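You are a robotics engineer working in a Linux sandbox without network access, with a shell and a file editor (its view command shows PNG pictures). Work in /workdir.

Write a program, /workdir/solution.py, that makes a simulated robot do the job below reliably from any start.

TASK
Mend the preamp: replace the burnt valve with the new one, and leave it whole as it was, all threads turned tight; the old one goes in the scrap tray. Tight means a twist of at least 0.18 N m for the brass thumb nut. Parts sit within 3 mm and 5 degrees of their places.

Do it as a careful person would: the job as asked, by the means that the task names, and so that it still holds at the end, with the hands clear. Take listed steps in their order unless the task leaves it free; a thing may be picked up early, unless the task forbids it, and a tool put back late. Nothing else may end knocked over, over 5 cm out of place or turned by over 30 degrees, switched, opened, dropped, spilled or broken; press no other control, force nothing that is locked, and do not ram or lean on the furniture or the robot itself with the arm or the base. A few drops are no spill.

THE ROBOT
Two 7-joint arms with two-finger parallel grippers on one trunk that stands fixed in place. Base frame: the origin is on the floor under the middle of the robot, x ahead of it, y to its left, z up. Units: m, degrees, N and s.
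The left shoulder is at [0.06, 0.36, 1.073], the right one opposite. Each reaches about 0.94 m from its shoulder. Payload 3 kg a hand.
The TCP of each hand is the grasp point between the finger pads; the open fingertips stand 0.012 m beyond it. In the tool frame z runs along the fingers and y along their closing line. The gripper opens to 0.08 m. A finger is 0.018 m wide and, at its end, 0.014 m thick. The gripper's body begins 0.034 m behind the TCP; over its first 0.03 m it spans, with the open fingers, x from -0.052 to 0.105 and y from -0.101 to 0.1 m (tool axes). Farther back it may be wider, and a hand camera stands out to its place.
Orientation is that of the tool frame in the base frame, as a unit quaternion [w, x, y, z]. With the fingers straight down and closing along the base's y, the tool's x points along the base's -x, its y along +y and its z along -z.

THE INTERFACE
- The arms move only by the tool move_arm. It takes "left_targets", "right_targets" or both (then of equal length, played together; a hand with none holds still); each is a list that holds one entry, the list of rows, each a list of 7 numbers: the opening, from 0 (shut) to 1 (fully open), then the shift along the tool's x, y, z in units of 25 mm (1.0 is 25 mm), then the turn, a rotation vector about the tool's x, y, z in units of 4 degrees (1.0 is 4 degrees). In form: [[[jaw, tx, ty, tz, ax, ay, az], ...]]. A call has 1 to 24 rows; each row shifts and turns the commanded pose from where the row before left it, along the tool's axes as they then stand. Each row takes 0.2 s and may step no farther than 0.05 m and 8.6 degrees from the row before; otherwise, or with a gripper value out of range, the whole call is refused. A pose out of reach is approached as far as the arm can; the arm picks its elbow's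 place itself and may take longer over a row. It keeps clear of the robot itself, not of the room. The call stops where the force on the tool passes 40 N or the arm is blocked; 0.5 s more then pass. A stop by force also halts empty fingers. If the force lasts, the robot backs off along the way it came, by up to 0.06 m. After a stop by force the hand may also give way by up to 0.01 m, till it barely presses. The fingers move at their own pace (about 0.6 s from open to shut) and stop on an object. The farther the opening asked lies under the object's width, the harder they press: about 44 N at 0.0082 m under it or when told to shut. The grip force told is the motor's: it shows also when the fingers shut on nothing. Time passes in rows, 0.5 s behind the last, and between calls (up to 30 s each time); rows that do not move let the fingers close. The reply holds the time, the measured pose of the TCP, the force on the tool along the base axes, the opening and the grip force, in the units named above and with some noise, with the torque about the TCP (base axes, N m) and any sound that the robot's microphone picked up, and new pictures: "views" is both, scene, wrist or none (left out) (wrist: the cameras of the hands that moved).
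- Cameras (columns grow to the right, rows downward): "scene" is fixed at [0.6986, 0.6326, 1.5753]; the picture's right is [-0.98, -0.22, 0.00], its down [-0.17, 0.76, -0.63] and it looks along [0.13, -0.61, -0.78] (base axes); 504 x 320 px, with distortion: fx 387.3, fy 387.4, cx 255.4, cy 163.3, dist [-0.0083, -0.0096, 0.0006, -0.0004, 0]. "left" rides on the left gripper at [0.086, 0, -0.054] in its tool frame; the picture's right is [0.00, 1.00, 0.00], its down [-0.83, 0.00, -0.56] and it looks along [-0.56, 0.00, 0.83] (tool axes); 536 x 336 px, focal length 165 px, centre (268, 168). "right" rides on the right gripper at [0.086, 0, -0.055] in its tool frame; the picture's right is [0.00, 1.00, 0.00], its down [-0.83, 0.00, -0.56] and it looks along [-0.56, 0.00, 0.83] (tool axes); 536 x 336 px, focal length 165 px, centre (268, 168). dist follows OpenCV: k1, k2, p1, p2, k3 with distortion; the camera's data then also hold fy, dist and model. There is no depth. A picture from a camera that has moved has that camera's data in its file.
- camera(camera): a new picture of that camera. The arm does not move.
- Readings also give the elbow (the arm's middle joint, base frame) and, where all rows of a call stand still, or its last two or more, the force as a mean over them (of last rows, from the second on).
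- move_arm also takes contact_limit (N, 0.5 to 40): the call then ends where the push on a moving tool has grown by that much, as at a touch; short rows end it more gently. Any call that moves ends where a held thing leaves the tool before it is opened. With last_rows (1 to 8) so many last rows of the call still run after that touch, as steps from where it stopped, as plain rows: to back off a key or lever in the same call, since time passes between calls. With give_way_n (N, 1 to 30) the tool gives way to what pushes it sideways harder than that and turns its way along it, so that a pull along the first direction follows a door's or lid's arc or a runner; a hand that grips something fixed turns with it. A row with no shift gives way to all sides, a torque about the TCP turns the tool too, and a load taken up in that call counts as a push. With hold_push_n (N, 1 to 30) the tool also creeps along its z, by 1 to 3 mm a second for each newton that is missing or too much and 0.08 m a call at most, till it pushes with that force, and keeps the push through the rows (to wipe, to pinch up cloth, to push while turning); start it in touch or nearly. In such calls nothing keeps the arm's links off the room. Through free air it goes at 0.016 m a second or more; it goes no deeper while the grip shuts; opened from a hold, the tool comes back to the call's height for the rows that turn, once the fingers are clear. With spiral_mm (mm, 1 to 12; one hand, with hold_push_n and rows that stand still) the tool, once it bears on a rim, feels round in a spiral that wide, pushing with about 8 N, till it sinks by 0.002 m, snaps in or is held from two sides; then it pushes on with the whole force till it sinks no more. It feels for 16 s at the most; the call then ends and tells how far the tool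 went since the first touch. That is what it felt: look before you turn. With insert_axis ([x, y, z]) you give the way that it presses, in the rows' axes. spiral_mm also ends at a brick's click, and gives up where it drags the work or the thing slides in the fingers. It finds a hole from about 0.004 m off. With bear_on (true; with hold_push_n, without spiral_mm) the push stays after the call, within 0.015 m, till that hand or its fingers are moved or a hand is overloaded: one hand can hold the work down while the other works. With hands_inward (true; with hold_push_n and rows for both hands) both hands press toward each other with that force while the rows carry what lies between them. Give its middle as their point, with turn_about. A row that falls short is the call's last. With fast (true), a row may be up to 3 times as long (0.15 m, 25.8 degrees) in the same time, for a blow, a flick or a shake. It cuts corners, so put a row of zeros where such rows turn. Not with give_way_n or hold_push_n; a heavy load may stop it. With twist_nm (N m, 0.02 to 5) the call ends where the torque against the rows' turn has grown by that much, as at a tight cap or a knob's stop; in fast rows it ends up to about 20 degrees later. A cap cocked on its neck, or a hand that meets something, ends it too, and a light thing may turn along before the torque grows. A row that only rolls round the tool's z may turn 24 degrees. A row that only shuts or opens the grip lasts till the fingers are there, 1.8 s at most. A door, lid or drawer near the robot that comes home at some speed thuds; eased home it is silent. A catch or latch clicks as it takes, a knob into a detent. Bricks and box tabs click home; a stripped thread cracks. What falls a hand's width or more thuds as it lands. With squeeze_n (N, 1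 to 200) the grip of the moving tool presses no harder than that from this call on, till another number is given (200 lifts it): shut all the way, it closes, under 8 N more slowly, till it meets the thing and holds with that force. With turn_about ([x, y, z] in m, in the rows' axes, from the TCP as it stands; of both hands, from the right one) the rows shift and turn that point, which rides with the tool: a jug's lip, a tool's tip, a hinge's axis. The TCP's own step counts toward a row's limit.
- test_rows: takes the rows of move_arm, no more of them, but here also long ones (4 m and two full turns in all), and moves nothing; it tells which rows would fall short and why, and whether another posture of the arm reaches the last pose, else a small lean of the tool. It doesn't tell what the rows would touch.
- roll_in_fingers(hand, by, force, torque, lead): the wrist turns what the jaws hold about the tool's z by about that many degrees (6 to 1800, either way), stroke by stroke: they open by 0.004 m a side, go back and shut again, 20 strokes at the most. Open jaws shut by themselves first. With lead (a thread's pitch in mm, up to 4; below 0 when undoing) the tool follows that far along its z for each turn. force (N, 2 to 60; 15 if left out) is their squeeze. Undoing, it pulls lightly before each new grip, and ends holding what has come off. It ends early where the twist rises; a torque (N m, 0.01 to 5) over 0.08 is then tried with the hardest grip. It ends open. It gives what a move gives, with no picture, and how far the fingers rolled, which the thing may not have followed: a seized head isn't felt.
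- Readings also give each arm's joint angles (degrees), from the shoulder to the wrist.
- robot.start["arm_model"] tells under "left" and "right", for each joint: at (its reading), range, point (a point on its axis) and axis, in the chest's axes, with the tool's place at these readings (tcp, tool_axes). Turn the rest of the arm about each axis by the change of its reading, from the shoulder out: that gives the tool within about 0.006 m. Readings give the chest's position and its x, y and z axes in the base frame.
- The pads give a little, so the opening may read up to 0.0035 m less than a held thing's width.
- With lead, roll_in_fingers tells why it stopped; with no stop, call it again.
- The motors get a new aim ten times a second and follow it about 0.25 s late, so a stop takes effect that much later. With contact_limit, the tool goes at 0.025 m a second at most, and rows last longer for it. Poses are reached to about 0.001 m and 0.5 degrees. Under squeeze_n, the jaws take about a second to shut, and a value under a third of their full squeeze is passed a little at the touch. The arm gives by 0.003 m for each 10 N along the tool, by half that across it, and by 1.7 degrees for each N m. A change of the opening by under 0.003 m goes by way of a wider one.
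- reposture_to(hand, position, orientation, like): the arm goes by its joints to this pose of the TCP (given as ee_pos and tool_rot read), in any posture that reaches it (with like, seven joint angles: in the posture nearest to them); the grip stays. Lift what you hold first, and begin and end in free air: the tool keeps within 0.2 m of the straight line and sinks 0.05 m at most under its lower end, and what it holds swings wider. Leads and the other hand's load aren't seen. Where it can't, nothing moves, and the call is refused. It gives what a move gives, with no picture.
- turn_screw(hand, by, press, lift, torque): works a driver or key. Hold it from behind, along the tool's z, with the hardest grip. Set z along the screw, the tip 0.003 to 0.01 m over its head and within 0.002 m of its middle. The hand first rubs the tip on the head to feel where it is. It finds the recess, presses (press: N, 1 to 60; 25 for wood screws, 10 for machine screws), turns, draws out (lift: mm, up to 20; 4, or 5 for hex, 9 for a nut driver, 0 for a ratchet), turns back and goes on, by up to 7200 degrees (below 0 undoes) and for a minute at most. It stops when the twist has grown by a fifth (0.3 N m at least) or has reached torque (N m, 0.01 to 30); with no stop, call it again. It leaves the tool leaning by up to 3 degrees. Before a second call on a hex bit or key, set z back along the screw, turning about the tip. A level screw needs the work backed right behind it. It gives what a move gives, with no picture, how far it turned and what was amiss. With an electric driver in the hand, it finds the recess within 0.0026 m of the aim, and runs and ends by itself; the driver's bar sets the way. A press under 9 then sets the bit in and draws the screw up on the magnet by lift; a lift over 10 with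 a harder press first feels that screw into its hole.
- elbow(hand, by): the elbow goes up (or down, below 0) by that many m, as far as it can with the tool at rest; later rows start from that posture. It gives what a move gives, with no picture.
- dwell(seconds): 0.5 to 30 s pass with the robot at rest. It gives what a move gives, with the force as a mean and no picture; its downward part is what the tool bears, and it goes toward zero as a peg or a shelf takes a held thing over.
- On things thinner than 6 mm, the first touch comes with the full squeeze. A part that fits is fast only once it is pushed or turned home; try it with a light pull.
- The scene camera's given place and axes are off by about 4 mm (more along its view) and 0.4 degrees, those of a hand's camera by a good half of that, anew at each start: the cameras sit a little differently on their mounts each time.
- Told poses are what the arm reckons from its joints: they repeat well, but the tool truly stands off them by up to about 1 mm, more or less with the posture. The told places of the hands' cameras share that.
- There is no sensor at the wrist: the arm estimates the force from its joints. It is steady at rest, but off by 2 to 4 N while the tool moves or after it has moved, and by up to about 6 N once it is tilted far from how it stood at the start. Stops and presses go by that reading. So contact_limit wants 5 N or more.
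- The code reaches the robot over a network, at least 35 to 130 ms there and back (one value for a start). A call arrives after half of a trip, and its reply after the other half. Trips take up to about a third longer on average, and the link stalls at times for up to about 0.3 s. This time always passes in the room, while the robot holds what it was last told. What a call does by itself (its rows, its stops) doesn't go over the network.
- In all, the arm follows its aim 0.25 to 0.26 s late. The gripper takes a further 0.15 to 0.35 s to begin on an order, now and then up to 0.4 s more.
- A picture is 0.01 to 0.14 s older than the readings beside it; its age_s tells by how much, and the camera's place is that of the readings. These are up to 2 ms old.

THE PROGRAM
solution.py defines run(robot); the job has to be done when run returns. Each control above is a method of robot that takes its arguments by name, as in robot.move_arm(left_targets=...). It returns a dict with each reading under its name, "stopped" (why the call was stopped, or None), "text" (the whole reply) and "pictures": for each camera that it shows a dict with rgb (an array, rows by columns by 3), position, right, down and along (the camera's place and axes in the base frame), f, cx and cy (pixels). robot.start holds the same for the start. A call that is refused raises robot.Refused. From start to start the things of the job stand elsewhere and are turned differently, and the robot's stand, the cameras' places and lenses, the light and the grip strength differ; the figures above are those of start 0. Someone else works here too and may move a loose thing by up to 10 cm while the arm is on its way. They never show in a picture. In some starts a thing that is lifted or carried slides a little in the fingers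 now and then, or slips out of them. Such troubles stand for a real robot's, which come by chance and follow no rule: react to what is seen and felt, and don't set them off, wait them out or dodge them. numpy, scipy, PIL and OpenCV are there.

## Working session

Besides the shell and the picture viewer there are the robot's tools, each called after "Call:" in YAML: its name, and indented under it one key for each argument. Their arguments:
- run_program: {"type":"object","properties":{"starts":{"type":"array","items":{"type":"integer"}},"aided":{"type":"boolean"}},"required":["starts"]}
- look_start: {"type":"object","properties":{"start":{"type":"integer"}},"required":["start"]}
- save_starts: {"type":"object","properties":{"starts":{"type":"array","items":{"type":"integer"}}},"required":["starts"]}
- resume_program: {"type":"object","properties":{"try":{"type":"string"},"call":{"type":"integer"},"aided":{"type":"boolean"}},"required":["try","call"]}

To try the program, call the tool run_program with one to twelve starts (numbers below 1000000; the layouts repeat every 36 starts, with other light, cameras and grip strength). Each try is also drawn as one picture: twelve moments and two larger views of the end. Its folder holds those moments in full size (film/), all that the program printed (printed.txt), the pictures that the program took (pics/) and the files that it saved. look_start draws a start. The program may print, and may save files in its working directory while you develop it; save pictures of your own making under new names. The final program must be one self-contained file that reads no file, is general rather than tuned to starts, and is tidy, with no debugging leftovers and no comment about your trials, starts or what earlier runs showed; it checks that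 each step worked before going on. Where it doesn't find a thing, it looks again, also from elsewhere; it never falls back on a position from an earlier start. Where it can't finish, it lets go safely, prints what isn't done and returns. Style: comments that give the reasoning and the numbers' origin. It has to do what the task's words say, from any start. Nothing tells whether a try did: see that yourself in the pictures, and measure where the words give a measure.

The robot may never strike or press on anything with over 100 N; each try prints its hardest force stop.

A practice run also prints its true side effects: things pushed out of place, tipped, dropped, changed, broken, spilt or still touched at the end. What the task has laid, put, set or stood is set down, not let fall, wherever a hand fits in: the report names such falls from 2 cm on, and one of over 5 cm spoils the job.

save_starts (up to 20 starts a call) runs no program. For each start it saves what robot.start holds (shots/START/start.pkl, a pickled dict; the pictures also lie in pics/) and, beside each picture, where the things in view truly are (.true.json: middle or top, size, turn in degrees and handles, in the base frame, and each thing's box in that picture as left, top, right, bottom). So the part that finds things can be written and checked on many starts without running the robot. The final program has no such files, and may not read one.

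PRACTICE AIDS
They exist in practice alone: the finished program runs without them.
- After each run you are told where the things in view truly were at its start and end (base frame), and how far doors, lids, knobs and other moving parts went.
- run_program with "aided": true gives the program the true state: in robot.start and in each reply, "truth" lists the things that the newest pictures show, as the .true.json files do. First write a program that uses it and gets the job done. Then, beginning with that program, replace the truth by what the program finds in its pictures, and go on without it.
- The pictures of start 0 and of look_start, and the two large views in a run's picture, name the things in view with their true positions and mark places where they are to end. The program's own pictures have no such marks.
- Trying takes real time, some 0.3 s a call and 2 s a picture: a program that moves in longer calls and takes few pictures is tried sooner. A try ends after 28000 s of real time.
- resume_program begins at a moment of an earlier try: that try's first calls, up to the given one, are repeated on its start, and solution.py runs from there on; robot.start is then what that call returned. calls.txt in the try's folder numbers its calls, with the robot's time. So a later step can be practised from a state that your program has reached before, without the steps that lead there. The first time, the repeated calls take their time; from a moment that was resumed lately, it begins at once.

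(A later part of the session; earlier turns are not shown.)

Call:
run_program:
  starts: [0,12,13,15,16]
  aided: true

```text
start 0: the program ran to its end; ended at 32 s after 22 calls; force stops 0; side effects: none; picture: runs/020_start0/film.png
truly, at the start (base frame, m): preamp middle [0.81, 0.107, 0.777], turned -98.0 degrees; valve cage middle [0.78, 0.131, 0.811], turned -98.0 degrees; new valve middle [0.815, 0.333, 0.75], turned -100.0 degrees; valve shield can middle [0.78, 0.131, 0.807], turned -98.0 degrees; brass thumb nut middle [0.789, 0.197, 0.787], turned -98.0 degrees; brass thumb nut middle [0.77, 0.066, 0.787], turned -98.0 degrees; scrap tray top [0.801, -0.172, 0.724], turned -99.0 degrees; spare valve tray middle [0.815, 0.333, 0.729], turned -100.0 degrees; preamp gain knob middle [0.73, 0.126, 0.747], turned to 47.0 degrees (shut 0.0, open 300.0)
truly, at the end (base frame, m): preamp middle [0.81, 0.107, 0.777], turned -98.0 degrees; valve cage middle [0.78, 0.131, 0.811], turned -98.0 degrees; new valve middle [0.815, 0.333, 0.75], turned -100.0 degrees; valve shield can middle [0.78, 0.131, 0.807], turned -98.0 degrees; brass thumb nut middle [0.789, 0.197, 0.787], turned -98.0 degrees; brass thumb nut middle [0.77, 0.066, 0.787], turned -98.0 degrees; scrap tray top [0.801, -0.172, 0.724], turned -99.0 degrees; scrap tray middle [0.801, -0.172, 0.734], turned -99.0 degrees; preamp level knob middle [0.717, 0.037, 0.747], turned to 83.0 degrees (shut 0.0, open 300.0); preamp bass knob middle [0.724, 0.081, 0.747], turned to 65.0 degrees (shut 0.0, open 300.0); preamp gain knob middle [0.73, 0.126, 0.747], turned to 47.0 degrees (shut 0.0, open 300.0); spare valve tray middle [0.815, 0.333, 0.729], turned -100.0 degrees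; white patch plug middle [1.116, -0.184, 0.732], turned -90.0 degrees; white patch plug middle [1.116, -0.222, 0.732], turned -90.0 degrees; red patch plug middle [1.116, -0.26, 0.732], turned -90.0 degrees; red patch plug middle [1.116, -0.298, 0.732], turned -90.0 degrees
truly, parts that move: preamp gain knob turns from 0 (shut) to 300 (open) degrees: 47 at the start, 47 to 47 on the way, 47 at the end; preamp bass knob turns from 0 (shut) to 300 (open) degrees: 65 at the start, 65 to 65 on the way, 65 at the end; preamp level knob turns from 0 (shut) to 300 (open) degrees: 83 at the start, 83 to 83 on the way, 83 at the end
0.87 207

start 12: the program ran to its end; ended at 29 s after 22 calls; force stops 0; side effects: none; picture: runs/020_start12/film.png
truly, at the start (base frame, m): preamp middle [0.791, 0.098, 0.777], turned -106.0 degrees; valve cage middle [0.764, 0.127, 0.811], turned -106.0 degrees; new valve middle [0.794, 0.357, 0.75], turned -82.0 degrees; valve shield can middle [0.764, 0.127, 0.807], turned -106.0 degrees; brass thumb nut middle [0.783, 0.191, 0.787], turned -106.0 degrees; brass thumb nut middle [0.746, 0.064, 0.787], turned -106.0 degrees; scrap tray top [0.818, -0.16, 0.724], turned -97.0 degrees; scrap tray middle [0.818, -0.16, 0.734], turned -97.0 degrees; preamp level knob middle [0.689, 0.042, 0.747], turned to 83.0 degrees (shut 0.0, open 300.0); preamp bass knob middle [0.702, 0.086, 0.747], turned to 65.0 degrees (shut 0.0, open 300.0)
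truly, at the end (base frame, m): preamp middle [0.791, 0.098, 0.777], turned -106.0 degrees; valve cage middle [0.764, 0.127, 0.811], turned -106.0 degrees; new valve middle [0.794, 0.357, 0.75], turned -82.0 degrees; valve shield can middle [0.764, 0.127, 0.807], turned -106.0 degrees; brass thumb nut middle [0.783, 0.191, 0.787], turned -106.0 degrees; brass thumb nut middle [0.746, 0.064, 0.787], turned -106.0 degrees; scrap tray top [0.818, -0.16, 0.724], turned -97.0 degrees; scrap tray middle [0.818, -0.16, 0.734], turned -97.0 degrees; preamp gain knob middle [0.714, 0.129, 0.747], turned to 47.0 degrees (shut 0.0, open 300.0); spare valve tray middle [0.794, 0.357, 0.729], turned -82.0 degrees; white patch plug middle [1.116, -0.184, 0.732], turned -90.0 degrees; white patch plug middle [1.116, -0.222, 0.732], turned -90.0 degrees; red patch plug middle [1.116, -0.26, 0.732], turned -90.0 degrees; red patch plug middle [1.116, -0.298, 0.732], turned -90.0 degrees; green patch plug middle [1.116, -0.336, 0.732], turned -90.0 degrees; green patch plug middle [1.116, -0.374, 0.732], turned -90.0 degrees
truly, parts that move: preamp level knob turns from 0 (shut) to 300 (open) degrees: 83 at the start, 83 to 83 on the way, 83 at the end; preamp bass knob turns from 0 (shut) to 300 (open) degrees: 65 at the start, 65 to 65 on the way, 65 at the end; preamp gain knob turns from 0 (shut) to 300 (open) degrees: 47 at the start, 47 to 47 on the way, 47 at the end
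0.72 205

start 13: the program crashed; ended at 0 s after 1 calls; force stops 0; side effects: none; picture: runs/020_start13/film.png
truly, at the start (base frame, m): preamp middle [0.799, 0.088, 0.777], turned -80.0 degrees; valve cage middle [0.762, 0.102, 0.811], turned -80.0 degrees; new valve middle [0.794, 0.325, 0.75], turned -89.0 degrees; valve shield can middle [0.762, 0.102, 0.807], turned -80.0 degrees; brass thumb nut middle [0.75, 0.167, 0.787], turned -80.0 degrees; brass thumb nut middle [0.773, 0.037, 0.787], turned -80.0 degrees; scrap tray top [0.809, -0.176, 0.724], turned -67.0 degrees; scrap tray middle [0.809, -0.176, 0.734], turned -67.0 degrees; preamp level knob middle [0.732, -0.007, 0.747], turned to 83.0 degrees (shut 0.0, open 300.0); preamp bass knob middle [0.724, 0.037, 0.747], turned to 65.0 degrees (shut 0.0, open 300.0); preamp gain knob middle [0.716, 0.081, 0.747], turned to 47.0 degrees (shut 0.0, open 300.0); spare valve tray middle [0.794, 0.325, 0.729], turned -89.0 degrees
truly, at the end (base frame, m): preamp middle [0.799, 0.088, 0.777], turned -80.0 degrees; valve cage middle [0.762, 0.102, 0.811], turned -80.0 degrees; new valve middle [0.794, 0.325, 0.75], turned -89.0 degrees; valve shield can middle [0.762, 0.102, 0.807], turned -80.0 degrees; brass thumb nut middle [0.75, 0.167, 0.787], turned -80.0 degrees; brass thumb nut middle [0.773, 0.037, 0.787], turned -80.0 degrees; scrap tray top [0.809, -0.176, 0.724], turned -67.0 degrees; scrap tray middle [0.809, -0.176, 0.734], turned -67.0 degrees; preamp level knob middle [0.732, -0.007, 0.747], turned to 83.0 degrees (shut 0.0, open 300.0); preamp bass knob middle [0.724, 0.037, 0.747], turned to 65.0 degrees (shut 0.0, open 300.0); preamp gain knob middle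 [0.716, 0.081, 0.747], turned to 47.0 degrees (shut 0.0, open 300.0); spare valve tray middle [0.794, 0.325, 0.729], turned -89.0 degrees
truly, parts that move: preamp level knob turns from 0 (shut) to 300 (open) degrees: 83 at the start, 83 to 83 on the way, 83 at the end; preamp bass knob turns from 0 (shut) to 300 (open) degrees: 65 at the start, 65 to 65 on the way, 65 at the end; preamp gain knob turns from 0 (shut) to 300 (open) degrees: 47 at the start, 47 to 47 on the way, 47 at the end
Traceback (most recent call last):
  File "solution.py", line 269, in run
    R.move([0.5,-0.4,1.05],0)
    ~~~~~~^^^^^^^^^^^^^^^^^^^
  File "solution.py", line 257, in move
    return self.play([(jaw, self.aim + s * (point - self.aim), self.yaw + s * (yaw - self.yaw),
           ~~~~~~~~~^^^^^^^^^^^^^^^^^^^^^^^^^^^^^^^^^^^^^^^^^^^^^^^^^^^^^^^^^^^^^^^^^^^^^^^^^^^
  File "solution.py", line 240, in play
    self.read(self.robot.move_arm(**{self.side + '_targets': [rows]}, **options))
              ~~~~~~~~~~~~~~~~~~~^^^^^^^^^^^^^^^^^^^^^^^^^^^^^^^^^^^^^^^^^^^^^^^
Refused: 1.00125 is not a number from 0 to 1

start 15: the program ran to its end; ended at 29 s after 22 calls; force stops 0; side effects: none; picture: runs/020_start15/film.png
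truly, at the start (base frame, m): preamp middle [0.807, 0.081, 0.777], turned -98.0 degrees; valve cage middle [0.777, 0.105, 0.811], turned -98.0 degrees; new valve middle [0.806, 0.347, 0.75], turned -95.0 degrees; valve shield can middle [0.777, 0.105, 0.807], turned -98.0 degrees; brass thumb nut middle [0.786, 0.171, 0.787], turned -98.0 degrees; brass thumb nut middle [0.767, 0.04, 0.787], turned -98.0 degrees; scrap tray top [0.8, -0.148, 0.724], turned -71.0 degrees; preamp level knob middle [0.714, 0.011, 0.747], turned to 83.0 degrees (shut 0.0, open 300.0); scrap tray middle [0.8, -0.148, 0.734], turned -71.0 degrees; preamp bass knob middle [0.721, 0.055, 0.747], turned to 65.0 degrees (shut 0.0, open 300.0); preamp gain knob middle [0.727, 0.1, 0.747], turned to 47.0 degrees (shut 0.0, open 300.0)
truly, at the end (base frame, m): preamp middle [0.807, 0.081, 0.777], turned -98.0 degrees; valve cage middle [0.777, 0.105, 0.811], turned -98.0 degrees; new valve middle [0.806, 0.347, 0.75], turned -95.0 degrees; valve shield can middle [0.777, 0.105, 0.807], turned -98.0 degrees; brass thumb nut middle [0.786, 0.171, 0.787], turned -98.0 degrees; brass thumb nut middle [0.767, 0.04, 0.787], turned -98.0 degrees; scrap tray top [0.8, -0.148, 0.724], turned -71.0 degrees; scrap tray middle [0.8, -0.148, 0.734], turned -71.0 degrees; preamp level knob middle [0.714, 0.011, 0.747], turned to 83.0 degrees (shut 0.0, open 300.0); preamp bass knob middle [0.721, 0.055, 0.747], turned to 65.0 degrees (shut 0.0, open 300.0); preamp gain knob middle [0.727, 0.1, 0.747], turned to 47.0 degrees (shut 0.0, open 300.0); spare valve tray middle [0.806, 0.347, 0.729], turned -95.0 degrees; white patch plug middle [1.116, -0.184, 0.732], turned -90.0 degrees; white patch plug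 middle [1.116, -0.222, 0.732], turned -90.0 degrees; red patch plug middle [1.116, -0.26, 0.732], turned -90.0 degrees; red patch plug middle [1.116, -0.298, 0.732], turned -90.0 degrees
truly, parts that move: preamp level knob turns from 0 (shut) to 300 (open) degrees: 83 at the start, 83 to 83 on the way, 83 at the end; preamp bass knob turns from 0 (shut) to 300 (open) degrees: 65 at the start, 65 to 65 on the way, 65 at the end; preamp gain knob turns from 0 (shut) to 300 (open) degrees: 47 at the start, 47 to 47 on the way, 47 at the end
0.76 206

start 16: the program ran to its end; ended at 31 s after 22 calls; force stops 0; side effects: none; picture: runs/020_start16/film.png
truly, at the start (base frame, m): preamp middle [0.792, 0.105, 0.777], turned -94.0 degrees; valve cage middle [0.759, 0.128, 0.811], turned -94.0 degrees; new valve middle [0.798, 0.352, 0.75], turned -83.0 degrees; valve shield can middle [0.759, 0.128, 0.807], turned -94.0 degrees; brass thumb nut middle [0.764, 0.194, 0.787], turned -94.0 degrees; brass thumb nut middle [0.755, 0.062, 0.787], turned -94.0 degrees; scrap tray top [0.816, -0.122, 0.724], turned -79.0 degrees; preamp gain knob middle [0.71, 0.119, 0.747], turned to 47.0 degrees (shut 0.0, open 300.0); spare valve tray middle [0.798, 0.352, 0.729], turned -83.0 degrees; preamp bass knob middle [0.707, 0.074, 0.747], turned to 65.0 degrees (shut 0.0, open 300.0); preamp level knob middle [0.704, 0.029, 0.747], turned to 83.0 degrees (shut 0.0, open 300.0); scrap tray middle [0.816, -0.122, 0.734], turned -79.0 degrees
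truly, at the end (base frame, m): preamp middle [0.792, 0.105, 0.777], turned -94.0 degrees; valve cage middle [0.759, 0.128, 0.811], turned -94.0 degrees; new valve middle [0.798, 0.352, 0.75], turned -83.0 degrees; valve shield can middle [0.759, 0.128, 0.807], turned -94.0 degrees; brass thumb nut middle [0.764, 0.194, 0.787], turned -94.0 degrees; brass thumb nut middle [0.755, 0.062, 0.787], turned -94.0 degrees; scrap tray top [0.816, -0.122, 0.724], turned -79.0 degrees; scrap tray middle [0.816, -0.122, 0.734], turned -79.0 degrees; preamp level knob middle [0.704, 0.029, 0.747], turned to 83.0 degrees (shut 0.0, open 300.0); preamp bass knob middle [0.707, 0.074, 0.747], turned to 65.0 degrees (shut 0.0, open 300.0); spare valve tray middle [0.798, 0.352, 0.729], turned -83.0 degrees; white patch plug middle [1.116, -0.184, 0.732], turned -90.0 degrees; white patch plug middle [1.116, -0.222, 0.732], turned -90.0 degrees; red patch plug middle [1.116, -0.26, 0.732], turned -90.0 degrees; red patch plug middle [1.116, -0.298, 0.732], turned -90.0 degrees; green patch plug middle [1.116, -0.336, 0.732], turned -90.0 degrees
truly, parts that move: preamp gain knob turns from 0 (shut) to 300 (open) degrees: 47 at the start, 47 to 47 on the way, 47 at the end; preamp bass knob turns from 0 (shut) to 300 (open) degrees: 65 at the start, 65 to 65 on the way, 65 at the end; preamp level knob turns from 0 (shut) to 300 (open) degrees: 83 at the start, 83 to 83 on the way, 83 at the end
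0.72 205
```

```bash
cd /workdir && ls -la . src dev runs | head -120 && cat src/a_base.py src/b_view.py src/c_arm.py
```

```text
.:
total 9900
drwxr-xr-x  8 agent agent    4096 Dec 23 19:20 .
drwxr-xr-x 22 root  root     4096 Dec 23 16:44 ..
drwxr-xr-x  2 agent agent    4096 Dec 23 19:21 dev
-rw-r--r--  1 agent agent 1560703 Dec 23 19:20 m0.png
-rw-r--r--  1 agent agent 2849233 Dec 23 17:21 m1.png
-rw-r--r--  1 agent agent 2782101 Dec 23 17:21 m2.png
drwxr-xr-x  2 agent agent    4096 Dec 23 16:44 pics
drwxr-xr-x 37 agent agent    4096 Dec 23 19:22 runs
drwxr-xr-x 38 agent agent    4096 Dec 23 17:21 shots
-rw-r--r--  1 agent agent   12716 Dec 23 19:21 solution.py
drwxr-xr-x  2 agent agent    4096 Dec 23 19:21 src
drwxr-xr-x  3 agent agent    4096 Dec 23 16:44 start0
-rw-r--r--  1 agent agent     641 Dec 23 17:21 tr.py
-rw-r--r--  1 agent agent  526953 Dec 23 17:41 v.png
-rw-r--r--  1 agent agent 2352628 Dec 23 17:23 v2.png

dev:
total 132
drwxr-xr-x 2 agent agent 4096 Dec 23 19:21 .
drwxr-xr-x 8 agent agent 4096 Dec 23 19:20 ..
-rw-r--r-- 1 agent agent  614 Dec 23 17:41 crop.py
-rw-r--r-- 1 agent agent  606 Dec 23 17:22 e1.py
-rw-r--r-- 1 agent agent 1188 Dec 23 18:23 e10.py
-rw-r--r-- 1 agent agent 1156 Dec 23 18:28 e11.py
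-rw-r--r-- 1 agent agent 1124 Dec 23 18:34 e12.py
-rw-r--r-- 1 agent agent  871 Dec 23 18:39 e13.py
-rw-r--r-- 1 agent agent  850 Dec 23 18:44 e14.py
-rw-r--r-- 1 agent agent 1174 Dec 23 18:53 e15.py
-rw-r--r-- 1 agent agent 1466 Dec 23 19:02 e16.py
-rw-r--r-- 1 agent agent 1543 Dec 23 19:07 e17.py
-rw-r--r-- 1 agent agent  679 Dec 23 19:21 e18.py
-rw-r--r-- 1 agent agent 1507 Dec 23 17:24 e2.py
-rw-r--r-- 1 agent agent  595 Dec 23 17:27 e3.py
-rw-r--r-- 1 agent agent 1350 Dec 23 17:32 e4.py
-rw-r--r-- 1 agent agent 2264 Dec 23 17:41 e5.py
-rw-r--r-- 1 agent agent 1881 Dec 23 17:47 e6.py
-rw-r--r-- 1 agent agent 2440 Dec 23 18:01 e7.py
-rw-r--r-- 1 agent agent 1040 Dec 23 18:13 e8.py
-rw-r--r-- 1 agent agent 1232 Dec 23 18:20 e9.py
-rw-r--r-- 1 agent agent  787 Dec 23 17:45 g2.py
-rw-r--r-- 1 agent agent  814 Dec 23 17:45 g3.py
-rw-r--r-- 1 agent agent  987 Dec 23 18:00 g4.py
-rw-r--r-- 1 agent agent 1913 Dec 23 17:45 geo.py
-rw-r--r-- 1 agent agent 1107 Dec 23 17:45 kin.py
-rw-r--r-- 1 agent agent 2723 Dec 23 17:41 lib.py
-rw-r--r-- 1 agent agent 5172 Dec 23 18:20 lib2.py
-rw-r--r-- 1 agent agent  523 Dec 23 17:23 mont.py
-rwxr-xr-x 1 agent agent  176 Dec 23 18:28 pp.sh
-rw-r--r-- 1 agent agent 1124 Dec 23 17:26 vis.py
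-rw-r--r-- 1 agent agent 1536 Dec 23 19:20 vt.py

runs:
total 148
drwxr-xr-x 37 agent agent 4096 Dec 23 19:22 .
drwxr-xr-x  8 agent agent 4096 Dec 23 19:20 ..
drwxr-xr-x  4 agent agent 4096 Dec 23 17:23 003_start0
drwxr-xr-x  4 agent agent 4096 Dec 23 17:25 004_start0
drwxr-xr-x  4 agent agent 4096 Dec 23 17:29 005_start0
drwxr-xr-x  4 agent agent 4096 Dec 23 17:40 006_start0
drwxr-xr-x  4 agent agent 4096 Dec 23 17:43 007_start0
drwxr-xr-x  4 agent agent 4096 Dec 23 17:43 007_start11
drwxr-xr-x  4 agent agent 4096 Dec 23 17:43 007_start9
drwxr-xr-x  4 agent agent 4096 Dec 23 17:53 008_start0
drwxr-xr-x  4 agent agent 4096 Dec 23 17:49 008_start3
drwxr-xr-x  4 agent agent 4096 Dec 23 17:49 008_start6
drwxr-xr-x  4 agent agent 4096 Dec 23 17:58 008_start9
drwxr-xr-x  4 agent agent 4096 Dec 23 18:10 009_start0
drwxr-xr-x  4 agent agent 4096 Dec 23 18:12 009_start14
drwxr-xr-x  4 agent agent 4096 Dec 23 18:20 010_start0
drwxr-xr-x  4 agent agent 4096 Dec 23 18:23 011_start0
drwxr-xr-x  4 agent agent 4096 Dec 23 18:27 012_start0
drwxr-xr-x  4 agent agent 4096 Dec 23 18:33 013_start0
drwxr-xr-x  4 agent agent 4096 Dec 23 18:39 014_start0
drwxr-xr-x  4 agent agent 4096 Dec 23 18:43 015_start0
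drwxr-xr-x  4 agent agent 4096 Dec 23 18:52 016_start0
drwxr-xr-x  4 agent agent 4096 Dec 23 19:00 017_start0
drwxr-xr-x  4 agent agent 4096 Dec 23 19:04 018_start1
drwxr-xr-x  4 agent agent 4096 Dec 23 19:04 018_start2
drwxr-xr-x  4 agent agent 4096 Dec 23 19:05 018_start3
drwxr-xr-x  4 agent agent 4096 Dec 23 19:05 018_start4
drwxr-xr-x  4 agent agent 4096 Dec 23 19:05 018_start5
drwxr-xr-x  4 agent agent 4096 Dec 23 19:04 018_start6
drwxr-xr-x  4 agent agent 4096 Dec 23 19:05 018_start7
drwxr-xr-x  4 agent agent 4096 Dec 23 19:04 018_start8
drwxr-xr-x  4 agent agent 4096 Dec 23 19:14 019_start0
drwxr-xr-x  4 agent agent 4096 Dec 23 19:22 020_start0
drwxr-xr-x  4 agent agent 4096 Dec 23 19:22 020_start12
drwxr-xr-x  4 agent agent 4096 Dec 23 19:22 020_start13
drwxr-xr-x  4 agent agent 4096 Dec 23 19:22 020_start15
drwxr-xr-x  4 agent agent 4096 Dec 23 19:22 020_start16

src:
total 24
drwxr-xr-x 2 agent agent 4096 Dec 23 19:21 .
drwxr-xr-x 8 agent agent 4096 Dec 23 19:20 ..
-rw-r--r-- 1 agent agent 1239 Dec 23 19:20 a_base.py
-rw-r--r-- 1 agent agent 6990 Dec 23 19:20 b_view.py
-rw-r--r-- 1 agent agent 3808 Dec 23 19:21 c_arm.py
import cv2
import numpy as np
from scipy.ndimage import map_coordinates
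from scipy.optimize import least_squares
from scipy.spatial.transform import Rotation

UP = np.array([0.0, 0.0, 1.0])
TABLE = 0.72
DECK = 0.776


def spin(yaw):
    """Rotation about the vertical by yaw degrees."""
    c, s = np.cos(np.radians(yaw)), np.sin(np.radians(yaw))
    return np.array([[c, -s, 0.0], [s, c, 0.0], [0.0, 0.0, 1.0]])


def wrap(angle, period=360.0):
    return (angle + period / 2) % period - period / 2


def bearing(vector):
    return np.degrees(np.arctan2(vector[..., 1], vector[..., 0]))


def at_height(point, z):
    return np.array([point[0], point[1], z])


def apart(a, b):
    """Distance between two points as seen from above."""
    return float(np.hypot(a[0] - b[0], a[1] - b[1]))


class Place:
    """Where a thing stands: the middle of its foot and its yaw. Its own x points to its back, its y to its left."""

    def __init__(self, point, yaw=0.0):
        self.point, self.yaw = np.array(point, float), float(yaw)

    def to_base(self, local):
        return np.asarray(local, float) @ spin(self.yaw).T + self.point

    def to_local(self, points):
        return (np.asarray(points, float) - self.point) @ spin(self.yaw)


class View:
    """A hand camera's picture, as colour maps relative to the grey table, and its geometry."""

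    def __init__(self, picture, last_row, mount_error):
        self.picture, self.last_row = picture, last_row
        self.correct(mount_error)
        logs = np.log(cv2.GaussianBlur(picture['rgb'].astype(np.float32), (0, 0), 0.6) + 4)
        warm, yellow, bright = logs[..., 0] - logs[..., 1], logs[..., 1] - logs[..., 2], logs.mean(2)
        x, y = np.meshgrid(np.arange(0.56, 1.0, 0.005), np.arange(-0.45, 0.65, 0.005))
        table = np.stack([x.ravel(), y.ravel(), np.full(x.size, TABLE)], 1)
        table = table[self.sees(table)]
        found = np.stack([self.sample(image, table) for image in (warm, yellow, bright)], 1)
        grey = np.median(found, 0)
        for tolerance in (0.2, 0.1, 0.06):
            grey = np.median(found[np.abs(found - grey)[:, :2].max(1) < tolerance], 0)
        warm, yellow, bright = warm - grey[0], yellow - grey[1], bright - grey[2]
        self.maps = {
            'red': np.maximum(warm - np.maximum(yellow, 0), 0) / 0.4,
            'orange': np.maximum(np.minimum(warm, yellow), 0) / 0.5,
            'brass': np.maximum(yellow - np.abs(warm), 0) / 0.35,
            'green': np.maximum(-warm, 0) / 0.35,
            'dark': -bright / 0.5,
            'colour': np.hypot(warm, yellow) / 0.15,
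        }

    def correct(self, mount_error):
        given = np.array([self.picture[axis] for axis in ('right', 'down', 'along')], float)
        self.origin = np.array(self.picture['position'], float) + mount_error[:3] @ given
        self.axes = cv2.Rodrigues(np.array(mount_error[3:], float))[0] @ given

    def project(self, points):
        ahead = (points - self.origin) @ self.axes.T
        centre = np.array([self.picture['cx'], self.picture['cy']]) - 0.5
        return centre + self.picture['f'] * ahead[..., :2] / np.maximum(ahead[..., 2:], 1e-3)

    def sees(self, points):
        pixel = self.project(points)
        return (pixel.min(-1) > 2) & (pixel[..., 0] < self.picture['rgb'].shape[1] - 3) & (pixel[..., 1] < self.last_row)

    def sample(self, image, points):
        return self.read(image, self.project(points))

    @staticmethod
    def read(image, pixels):
        return map_coordinates(image, [pixels[..., 1], pixels[..., 0]], order=1, mode='nearest')


class Rim:
    """Points along an edge of a thing (in its own frame), with the way in which a colour map rises across it."""

    def __init__(self, colour, points, rising):
        self.colour, self.points = colour, np.asarray(points, float)
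        self.rising = np.broadcast_to(np.asarray(rising, float), self.points.shape)


def circle(colour, radius, z, inward=True, arc=(0, 360), count=24):
    angle = np.radians(np.linspace(*arc, count, endpoint=False) + (arc[1] - arc[0]) / count / 2)
    out = np.stack([np.cos(angle), np.sin(angle), 0 * angle], 1)
    return Rim(colour, radius * out + z * UP, -out if inward else out)


def line(colour, start, end, rising, count=12):
    return Rim(colour, np.linspace(start, end, count + 2)[1:-1], rising)


def rectangle(colour, front, back, right, left, z, count=12):
    return [line(colour, (front, right, z), (front, left, z), (1, 0, 0), count),
            line(colour, (back, right, z), (back, left, z), (-1, 0, 0), count),
            line(colour, (front, right, z), (back, right, z), (0, 1, 0), count),
            line(colour, (front, left, z), (back, left, z), (0, -1, 0), count)]


def scan(view, rims, centre, reach, yaws, step):
    """Rough search on a grid: the places where the colours change most as the rims say, best first."""
    ticks = np.arange(-int(reach / step), int(reach / step) + 1) * step
    grid = centre + np.array([(x, y, 0) for x in ticks for y in ticks])
    grid = grid[view.sees(grid)]
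    if not len(grid):
        return []
    options = [np.full(len(grid), yaw) for yaw in yaws] if yaws is not None else [bearing(grid - view.origin)]
    scores = []
    for yaw in options:
        turn = Rotation.from_rotvec(np.radians(yaw)[:, None] * UP).as_matrix().transpose(0, 2, 1)
        steps = []
        for rim in rims:
            high, low = (grid[:, None] + (rim.points + side * step * rim.rising) @ turn for side in (1, -1))
            rise = view.sample(view.maps[rim.colour], high) - view.sample(view.maps[rim.colour], low)
            steps.append(np.clip(rise, -0.7, 0.7) * view.sees(low))
        scores.append(np.concatenate(steps, 1).mean(1))
    best, score = np.argmax(scores, 0), np.max(scores, 0)
    places = []
    for _ in range(3):
        i = score.argmax()
        places.append(Place(grid[i], options[best[i]][i]))
        score = np.where(np.linalg.norm(grid - grid[i], axis=1) < 0.015, -1, score)
    return places


def trace(view, rims, place, span):
    """Seeks each rim point's edge within span pixels. Gives the points, their edges' pixels and normals, and how many were in view."""
    offsets = np.arange(-span - 1.5, span + 1.6, 0.25)
    found, in_view = [], 0
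    for rim in rims:
        points = place.to_base(rim.points)
        pixel = view.project(points)
        across = view.project(place.to_base(rim.points + 0.001 * rim.rising)) - pixel
        along = np.gradient(pixel, axis=0)
        normal = along[:, ::-1] * [1, -1] / (np.linalg.norm(along, axis=1)[:, None] + 1e-9)
        normal *= np.sign((normal * across).sum(1))[:, None]
        profile = view.read(view.maps[rim.colour], pixel[:, None] + offsets[:, None] * normal[:, None])
        rise = profile[:, 12:] - profile[:, :-12]
        slope = profile[:, 9:-3] - profile[:, 3:-9]
        peak = slope.argmax(1)
        seen = view.sees(points)
        good = seen & (rise[np.arange(len(peak)), peak] > 0.3) & (peak > 0) & (peak < slope.shape[1] - 1)
        found.append(np.hstack([rim.points, pixel + offsets[6 + peak][:, None] * normal, normal])[good])
        in_view += seen.sum()
    return np.vstack(found), in_view


def misses(view, place, edges):
    """Distances in pixels between the rim points of a thing at this place and the edges traced for them."""
    return ((view.project(place.to_base(edges[:, :3])) - edges[:, 3:5]) * edges[:, 5:]).sum(1)


def refine(view, rims, place, turns):
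    """Fits the place to the picture's edges. Gives it with the share of the rim points that lie on an edge."""
    for span in (5, 3, 2):
        edges, in_view = trace(view, rims, place, span)
        if len(edges) < 10:
            return place, 0.0

        def moved(change, start=place):
            return Place(start.point + [change[0] / 1000, change[1] / 1000, 0], start.yaw + turns * change[2])

        fit = least_squares(lambda change: np.append(misses(view, moved(change), edges), 0.02 * change),
                            np.zeros(3), loss='cauchy', f_scale=0.7)
        place = moved(fit.x)
    total = sum(len(rim.points) for rim in rims)
    return place, (np.abs(misses(view, place, edges)) < 1.2).sum() / max(in_view, 0.7 * total)


class Failed(Exception):
    """The job cannot go on."""


class Dropped(Exception):
    """The part has left the fingers."""


def tool_axes(yaw, lean=0.0):
    """Fingers down, the hand's camera looking along yaw; lean swings the fingertips that way too."""
    return spin(yaw) @ Rotation.from_euler('y', -lean, degrees=True).as_matrix() @ np.diag([-1.0, 1.0, -1.0])


class Arm:
    """One arm. Rows are steps from the pose last commanded, so that pose is kept here beside the measured one."""

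    def __init__(self, robot, side):
        self.robot, self.side = robot, side
        self.shoulder = np.array([0.06, 0.36 if side == 'left' else -0.36, 1.073])
        self.mount_error = np.zeros(6)
        self.sounds = []
        self.yaw, self.lean = 0.0, 0.0
        self.read(robot.start)
        self.jaw = self.gap
        self.adopt_measured()

    def read(self, reply):
        key = self.side + '_'
        w, x, y, z = reply[key + 'tool_rot']
        self.position, self.axes = np.array(reply[key + 'ee_pos']), Rotation.from_quat([x, y, z, w]).as_matrix()
        self.gap, self.wrist = reply[key + 'finger_gap'], reply[key + 'joint angles'][6]
        self.stopped = reply.get('stopped') or ''
        self.sounds += str(reply.get('heard') or '').replace(',', ' ').split()

    def measured_yaw(self):
        return self.yaw + wrap(bearing(self.axes[:, 1]) - 90 - self.yaw)

    def adopt_measured(self):
        self.aim, self.aim_axes, self.yaw = self.position.copy(), self.axes, self.measured_yaw()

    def play(self, way, **options):
        """Goes through (jaw, point, yaw, lean) waypoints, a row each. Tells whether a stop ended that early."""
        for first in range(0, len(way), 24):
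            rows, start = [], self.aim
            for jaw, point, yaw, lean in way[first:first + 24]:
                axes = tool_axes(yaw, lean)
                shift = self.aim_axes.T @ (point - self.aim) / 0.025
                turn = np.degrees(Rotation.from_matrix(self.aim_axes.T @ axes).as_rotvec()) / 4
                rows.append(np.round([jaw / 0.08, *shift, *turn], 9).tolist())
                self.jaw, self.aim, self.aim_axes, self.yaw, self.lean = jaw, np.array(point), axes, yaw, lean
            self.read(self.robot.move_arm(**{self.side + '_targets': [rows]}, **options))
            if "on the row's line" in self.stopped:
                course = self.aim - start
                self.aim = start + course * ((self.position - start) @ course) / (course @ course + 1e-12)
            elif self.stopped or 'hold_push_n' in options or np.linalg.norm(self.position - self.aim) > 0.008:
                self.adopt_measured()
            if self.stopped:
                return True
        return False

    def move(self, point=None, yaw=None, lean=None, jaw=None, step=0.035, turn=7.5, **options):
        """A straight move, in rows of at most step m and turn degrees; what is left out stays as it is."""
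        point = self.aim if point is None else np.asarray(point, float)
        yaw, lean = self.yaw if yaw is None else yaw, self.lean if lean is None else lean
        jaw = self.jaw if jaw is None else jaw
        rows = max(np.linalg.norm(point - self.aim) / step, np.hypot(yaw - self.yaw, lean - self.lean) / turn)
        shares = np.linspace(0, 1, max(1, int(np.ceil(rows - 1e-6))) + 1)[1:]
        return self.play([(jaw, self.aim + s * (point - self.aim), self.yaw + s * (yaw - self.yaw),
                           self.lean + s * (lean - self.lean)) for s in shares], **options)

    def look(self):
        picture = self.robot.camera(camera=self.side)['pictures'][self.side]
        view = View(picture, picture['rgb'].shape[0], self.mount_error)
        view.last_row = view.project(self.position + self.axes @ [0.011, 0, 0.014])[1]
        return view
```

```bash
cd /workdir && cat dev/vt.py dev/e18.py dev/pp.sh; ls runs/020_start0 runs/020_start0/pics
```

```text
import sys,json,glob,time,pickle
sys.path.insert(0,'/workdir/dev')
from PIL import Image
import numpy as np
np.set_printoptions(suppress=True,linewidth=200,precision=4)
def loadpic(path):
    p=json.load(open(path.replace('.png','.json'))); p['rgb']=np.array(Image.open(path).convert('RGB')); return p
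def truth0(s):
    T={}
    for c in ['scene','left','right']:
        for t in json.load(open(f'/workdir/shots/{s%36}/pics/000_{c}.true.json'))['things']:
            k=t['name']
            if k=='brass thumb nut': T.setdefault('nuts',{})[tuple(t['centre'])]=t
            else: T.setdefault(k,t)
    return T
def draw(view,items,scale=3,box=None):
    import cv2
    im=cv2.resize(view.picture['rgb'],None,fx=scale,fy=scale,interpolation=cv2.INTER_CUBIC)
    allp=[]
    for rims,place in items:
        for r in rims:
            for u in view.project(place.to_base(r.points)):
                allp.append(u); cv2.circle(im,(int((u[0]+.5)*scale*16-8),int((u[1]+.5)*scale*16-8)),16,(0,255,255),-1,cv2.LINE_AA,4)
    if box:
        c=(np.array(allp).min(0)+np.array(allp).max(0))/2*scale; im=np.array(Image.fromarray(im).crop((int(c[0]-box[0]/2),int(c[1]-box[1]/2),int(c[0]+box[0]/2),int(c[1]+box[1]/2))))
    return im[::-1,::-1]
def sheet(ims,cols,out='/workdir/m0.png'):
    h=max(i.shape[0] for i in ims); w=max(i.shape[1] for i in ims); M=np.zeros((h*((len(ims)+cols-1)//cols),w*cols,3),np.uint8)
    for k,i in enumerate(ims): M[k//cols*h:k//cols*h+i.shape[0],k%cols*w:k%cols*w+i.shape[1]]=i
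    Image.fromarray(M).save(out)

DECK_RIMS=rectangle('red',-0.042,0.108,-0.145,0.105,0,20)
def run(robot):
    L,R=Arm(robot,'left'),Arm(robot,'right')
    R.move([0.5,-0.4,1.05],0)
    L.move([0.68,0.13,1.0],0); v=L.look()
    pl,q=max((refine(v,DECK_RIMS,p,1) for p in scan(v,DECK_RIMS,np.array([0.78,0.12,DECK]),0.15,range(-45,46,5),0.007)),key=lambda x:x[1])
    for a,z in ((60,.94),(0,.94),(0,.885),(-90,.94),(-150,.94)):
        L.move(at_height(pl.point,z),pl.yaw+a); v=L.look()
    L.move([0.78,0.34,0.94],0); L.look(); L.move([0.80,0.34,0.84],0); L.look(); L.move([0.6,0.4,1.0])
    R.move([0.70,-0.15,0.95],0); R.look(); R.move([0.78,-0.15,0.86],10,15); R.look(); print(round(q,2),round(v.last_row))
#!/bin/bash
cat /workdir/runs/$1/printed.txt | sed -e 's/stopped in row.*changed by as much/STOP/' | if [ -z "$2" ]; then sed -e 's/ T \[[^]]*\]//'; else cat; fi | cut -c1-200
runs/020_start0:
calls.txt
film
film.png
pics
printed.txt
solution.py

runs/020_start0/pics:
000_left.json
000_left.png
000_right.json
000_right.png
000_scene.json
000_scene.png
004_left.json
004_left.png
006_left.json
006_left.png
009_left.json
009_left.png
011_left.json
011_left.png
013_left.json
013_left.png
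016_left.json
016_left.png
019_left.json
019_left.png
021_left.json
021_left.png
025_right.json
025_right.png
027_right.json
027_right.png
```

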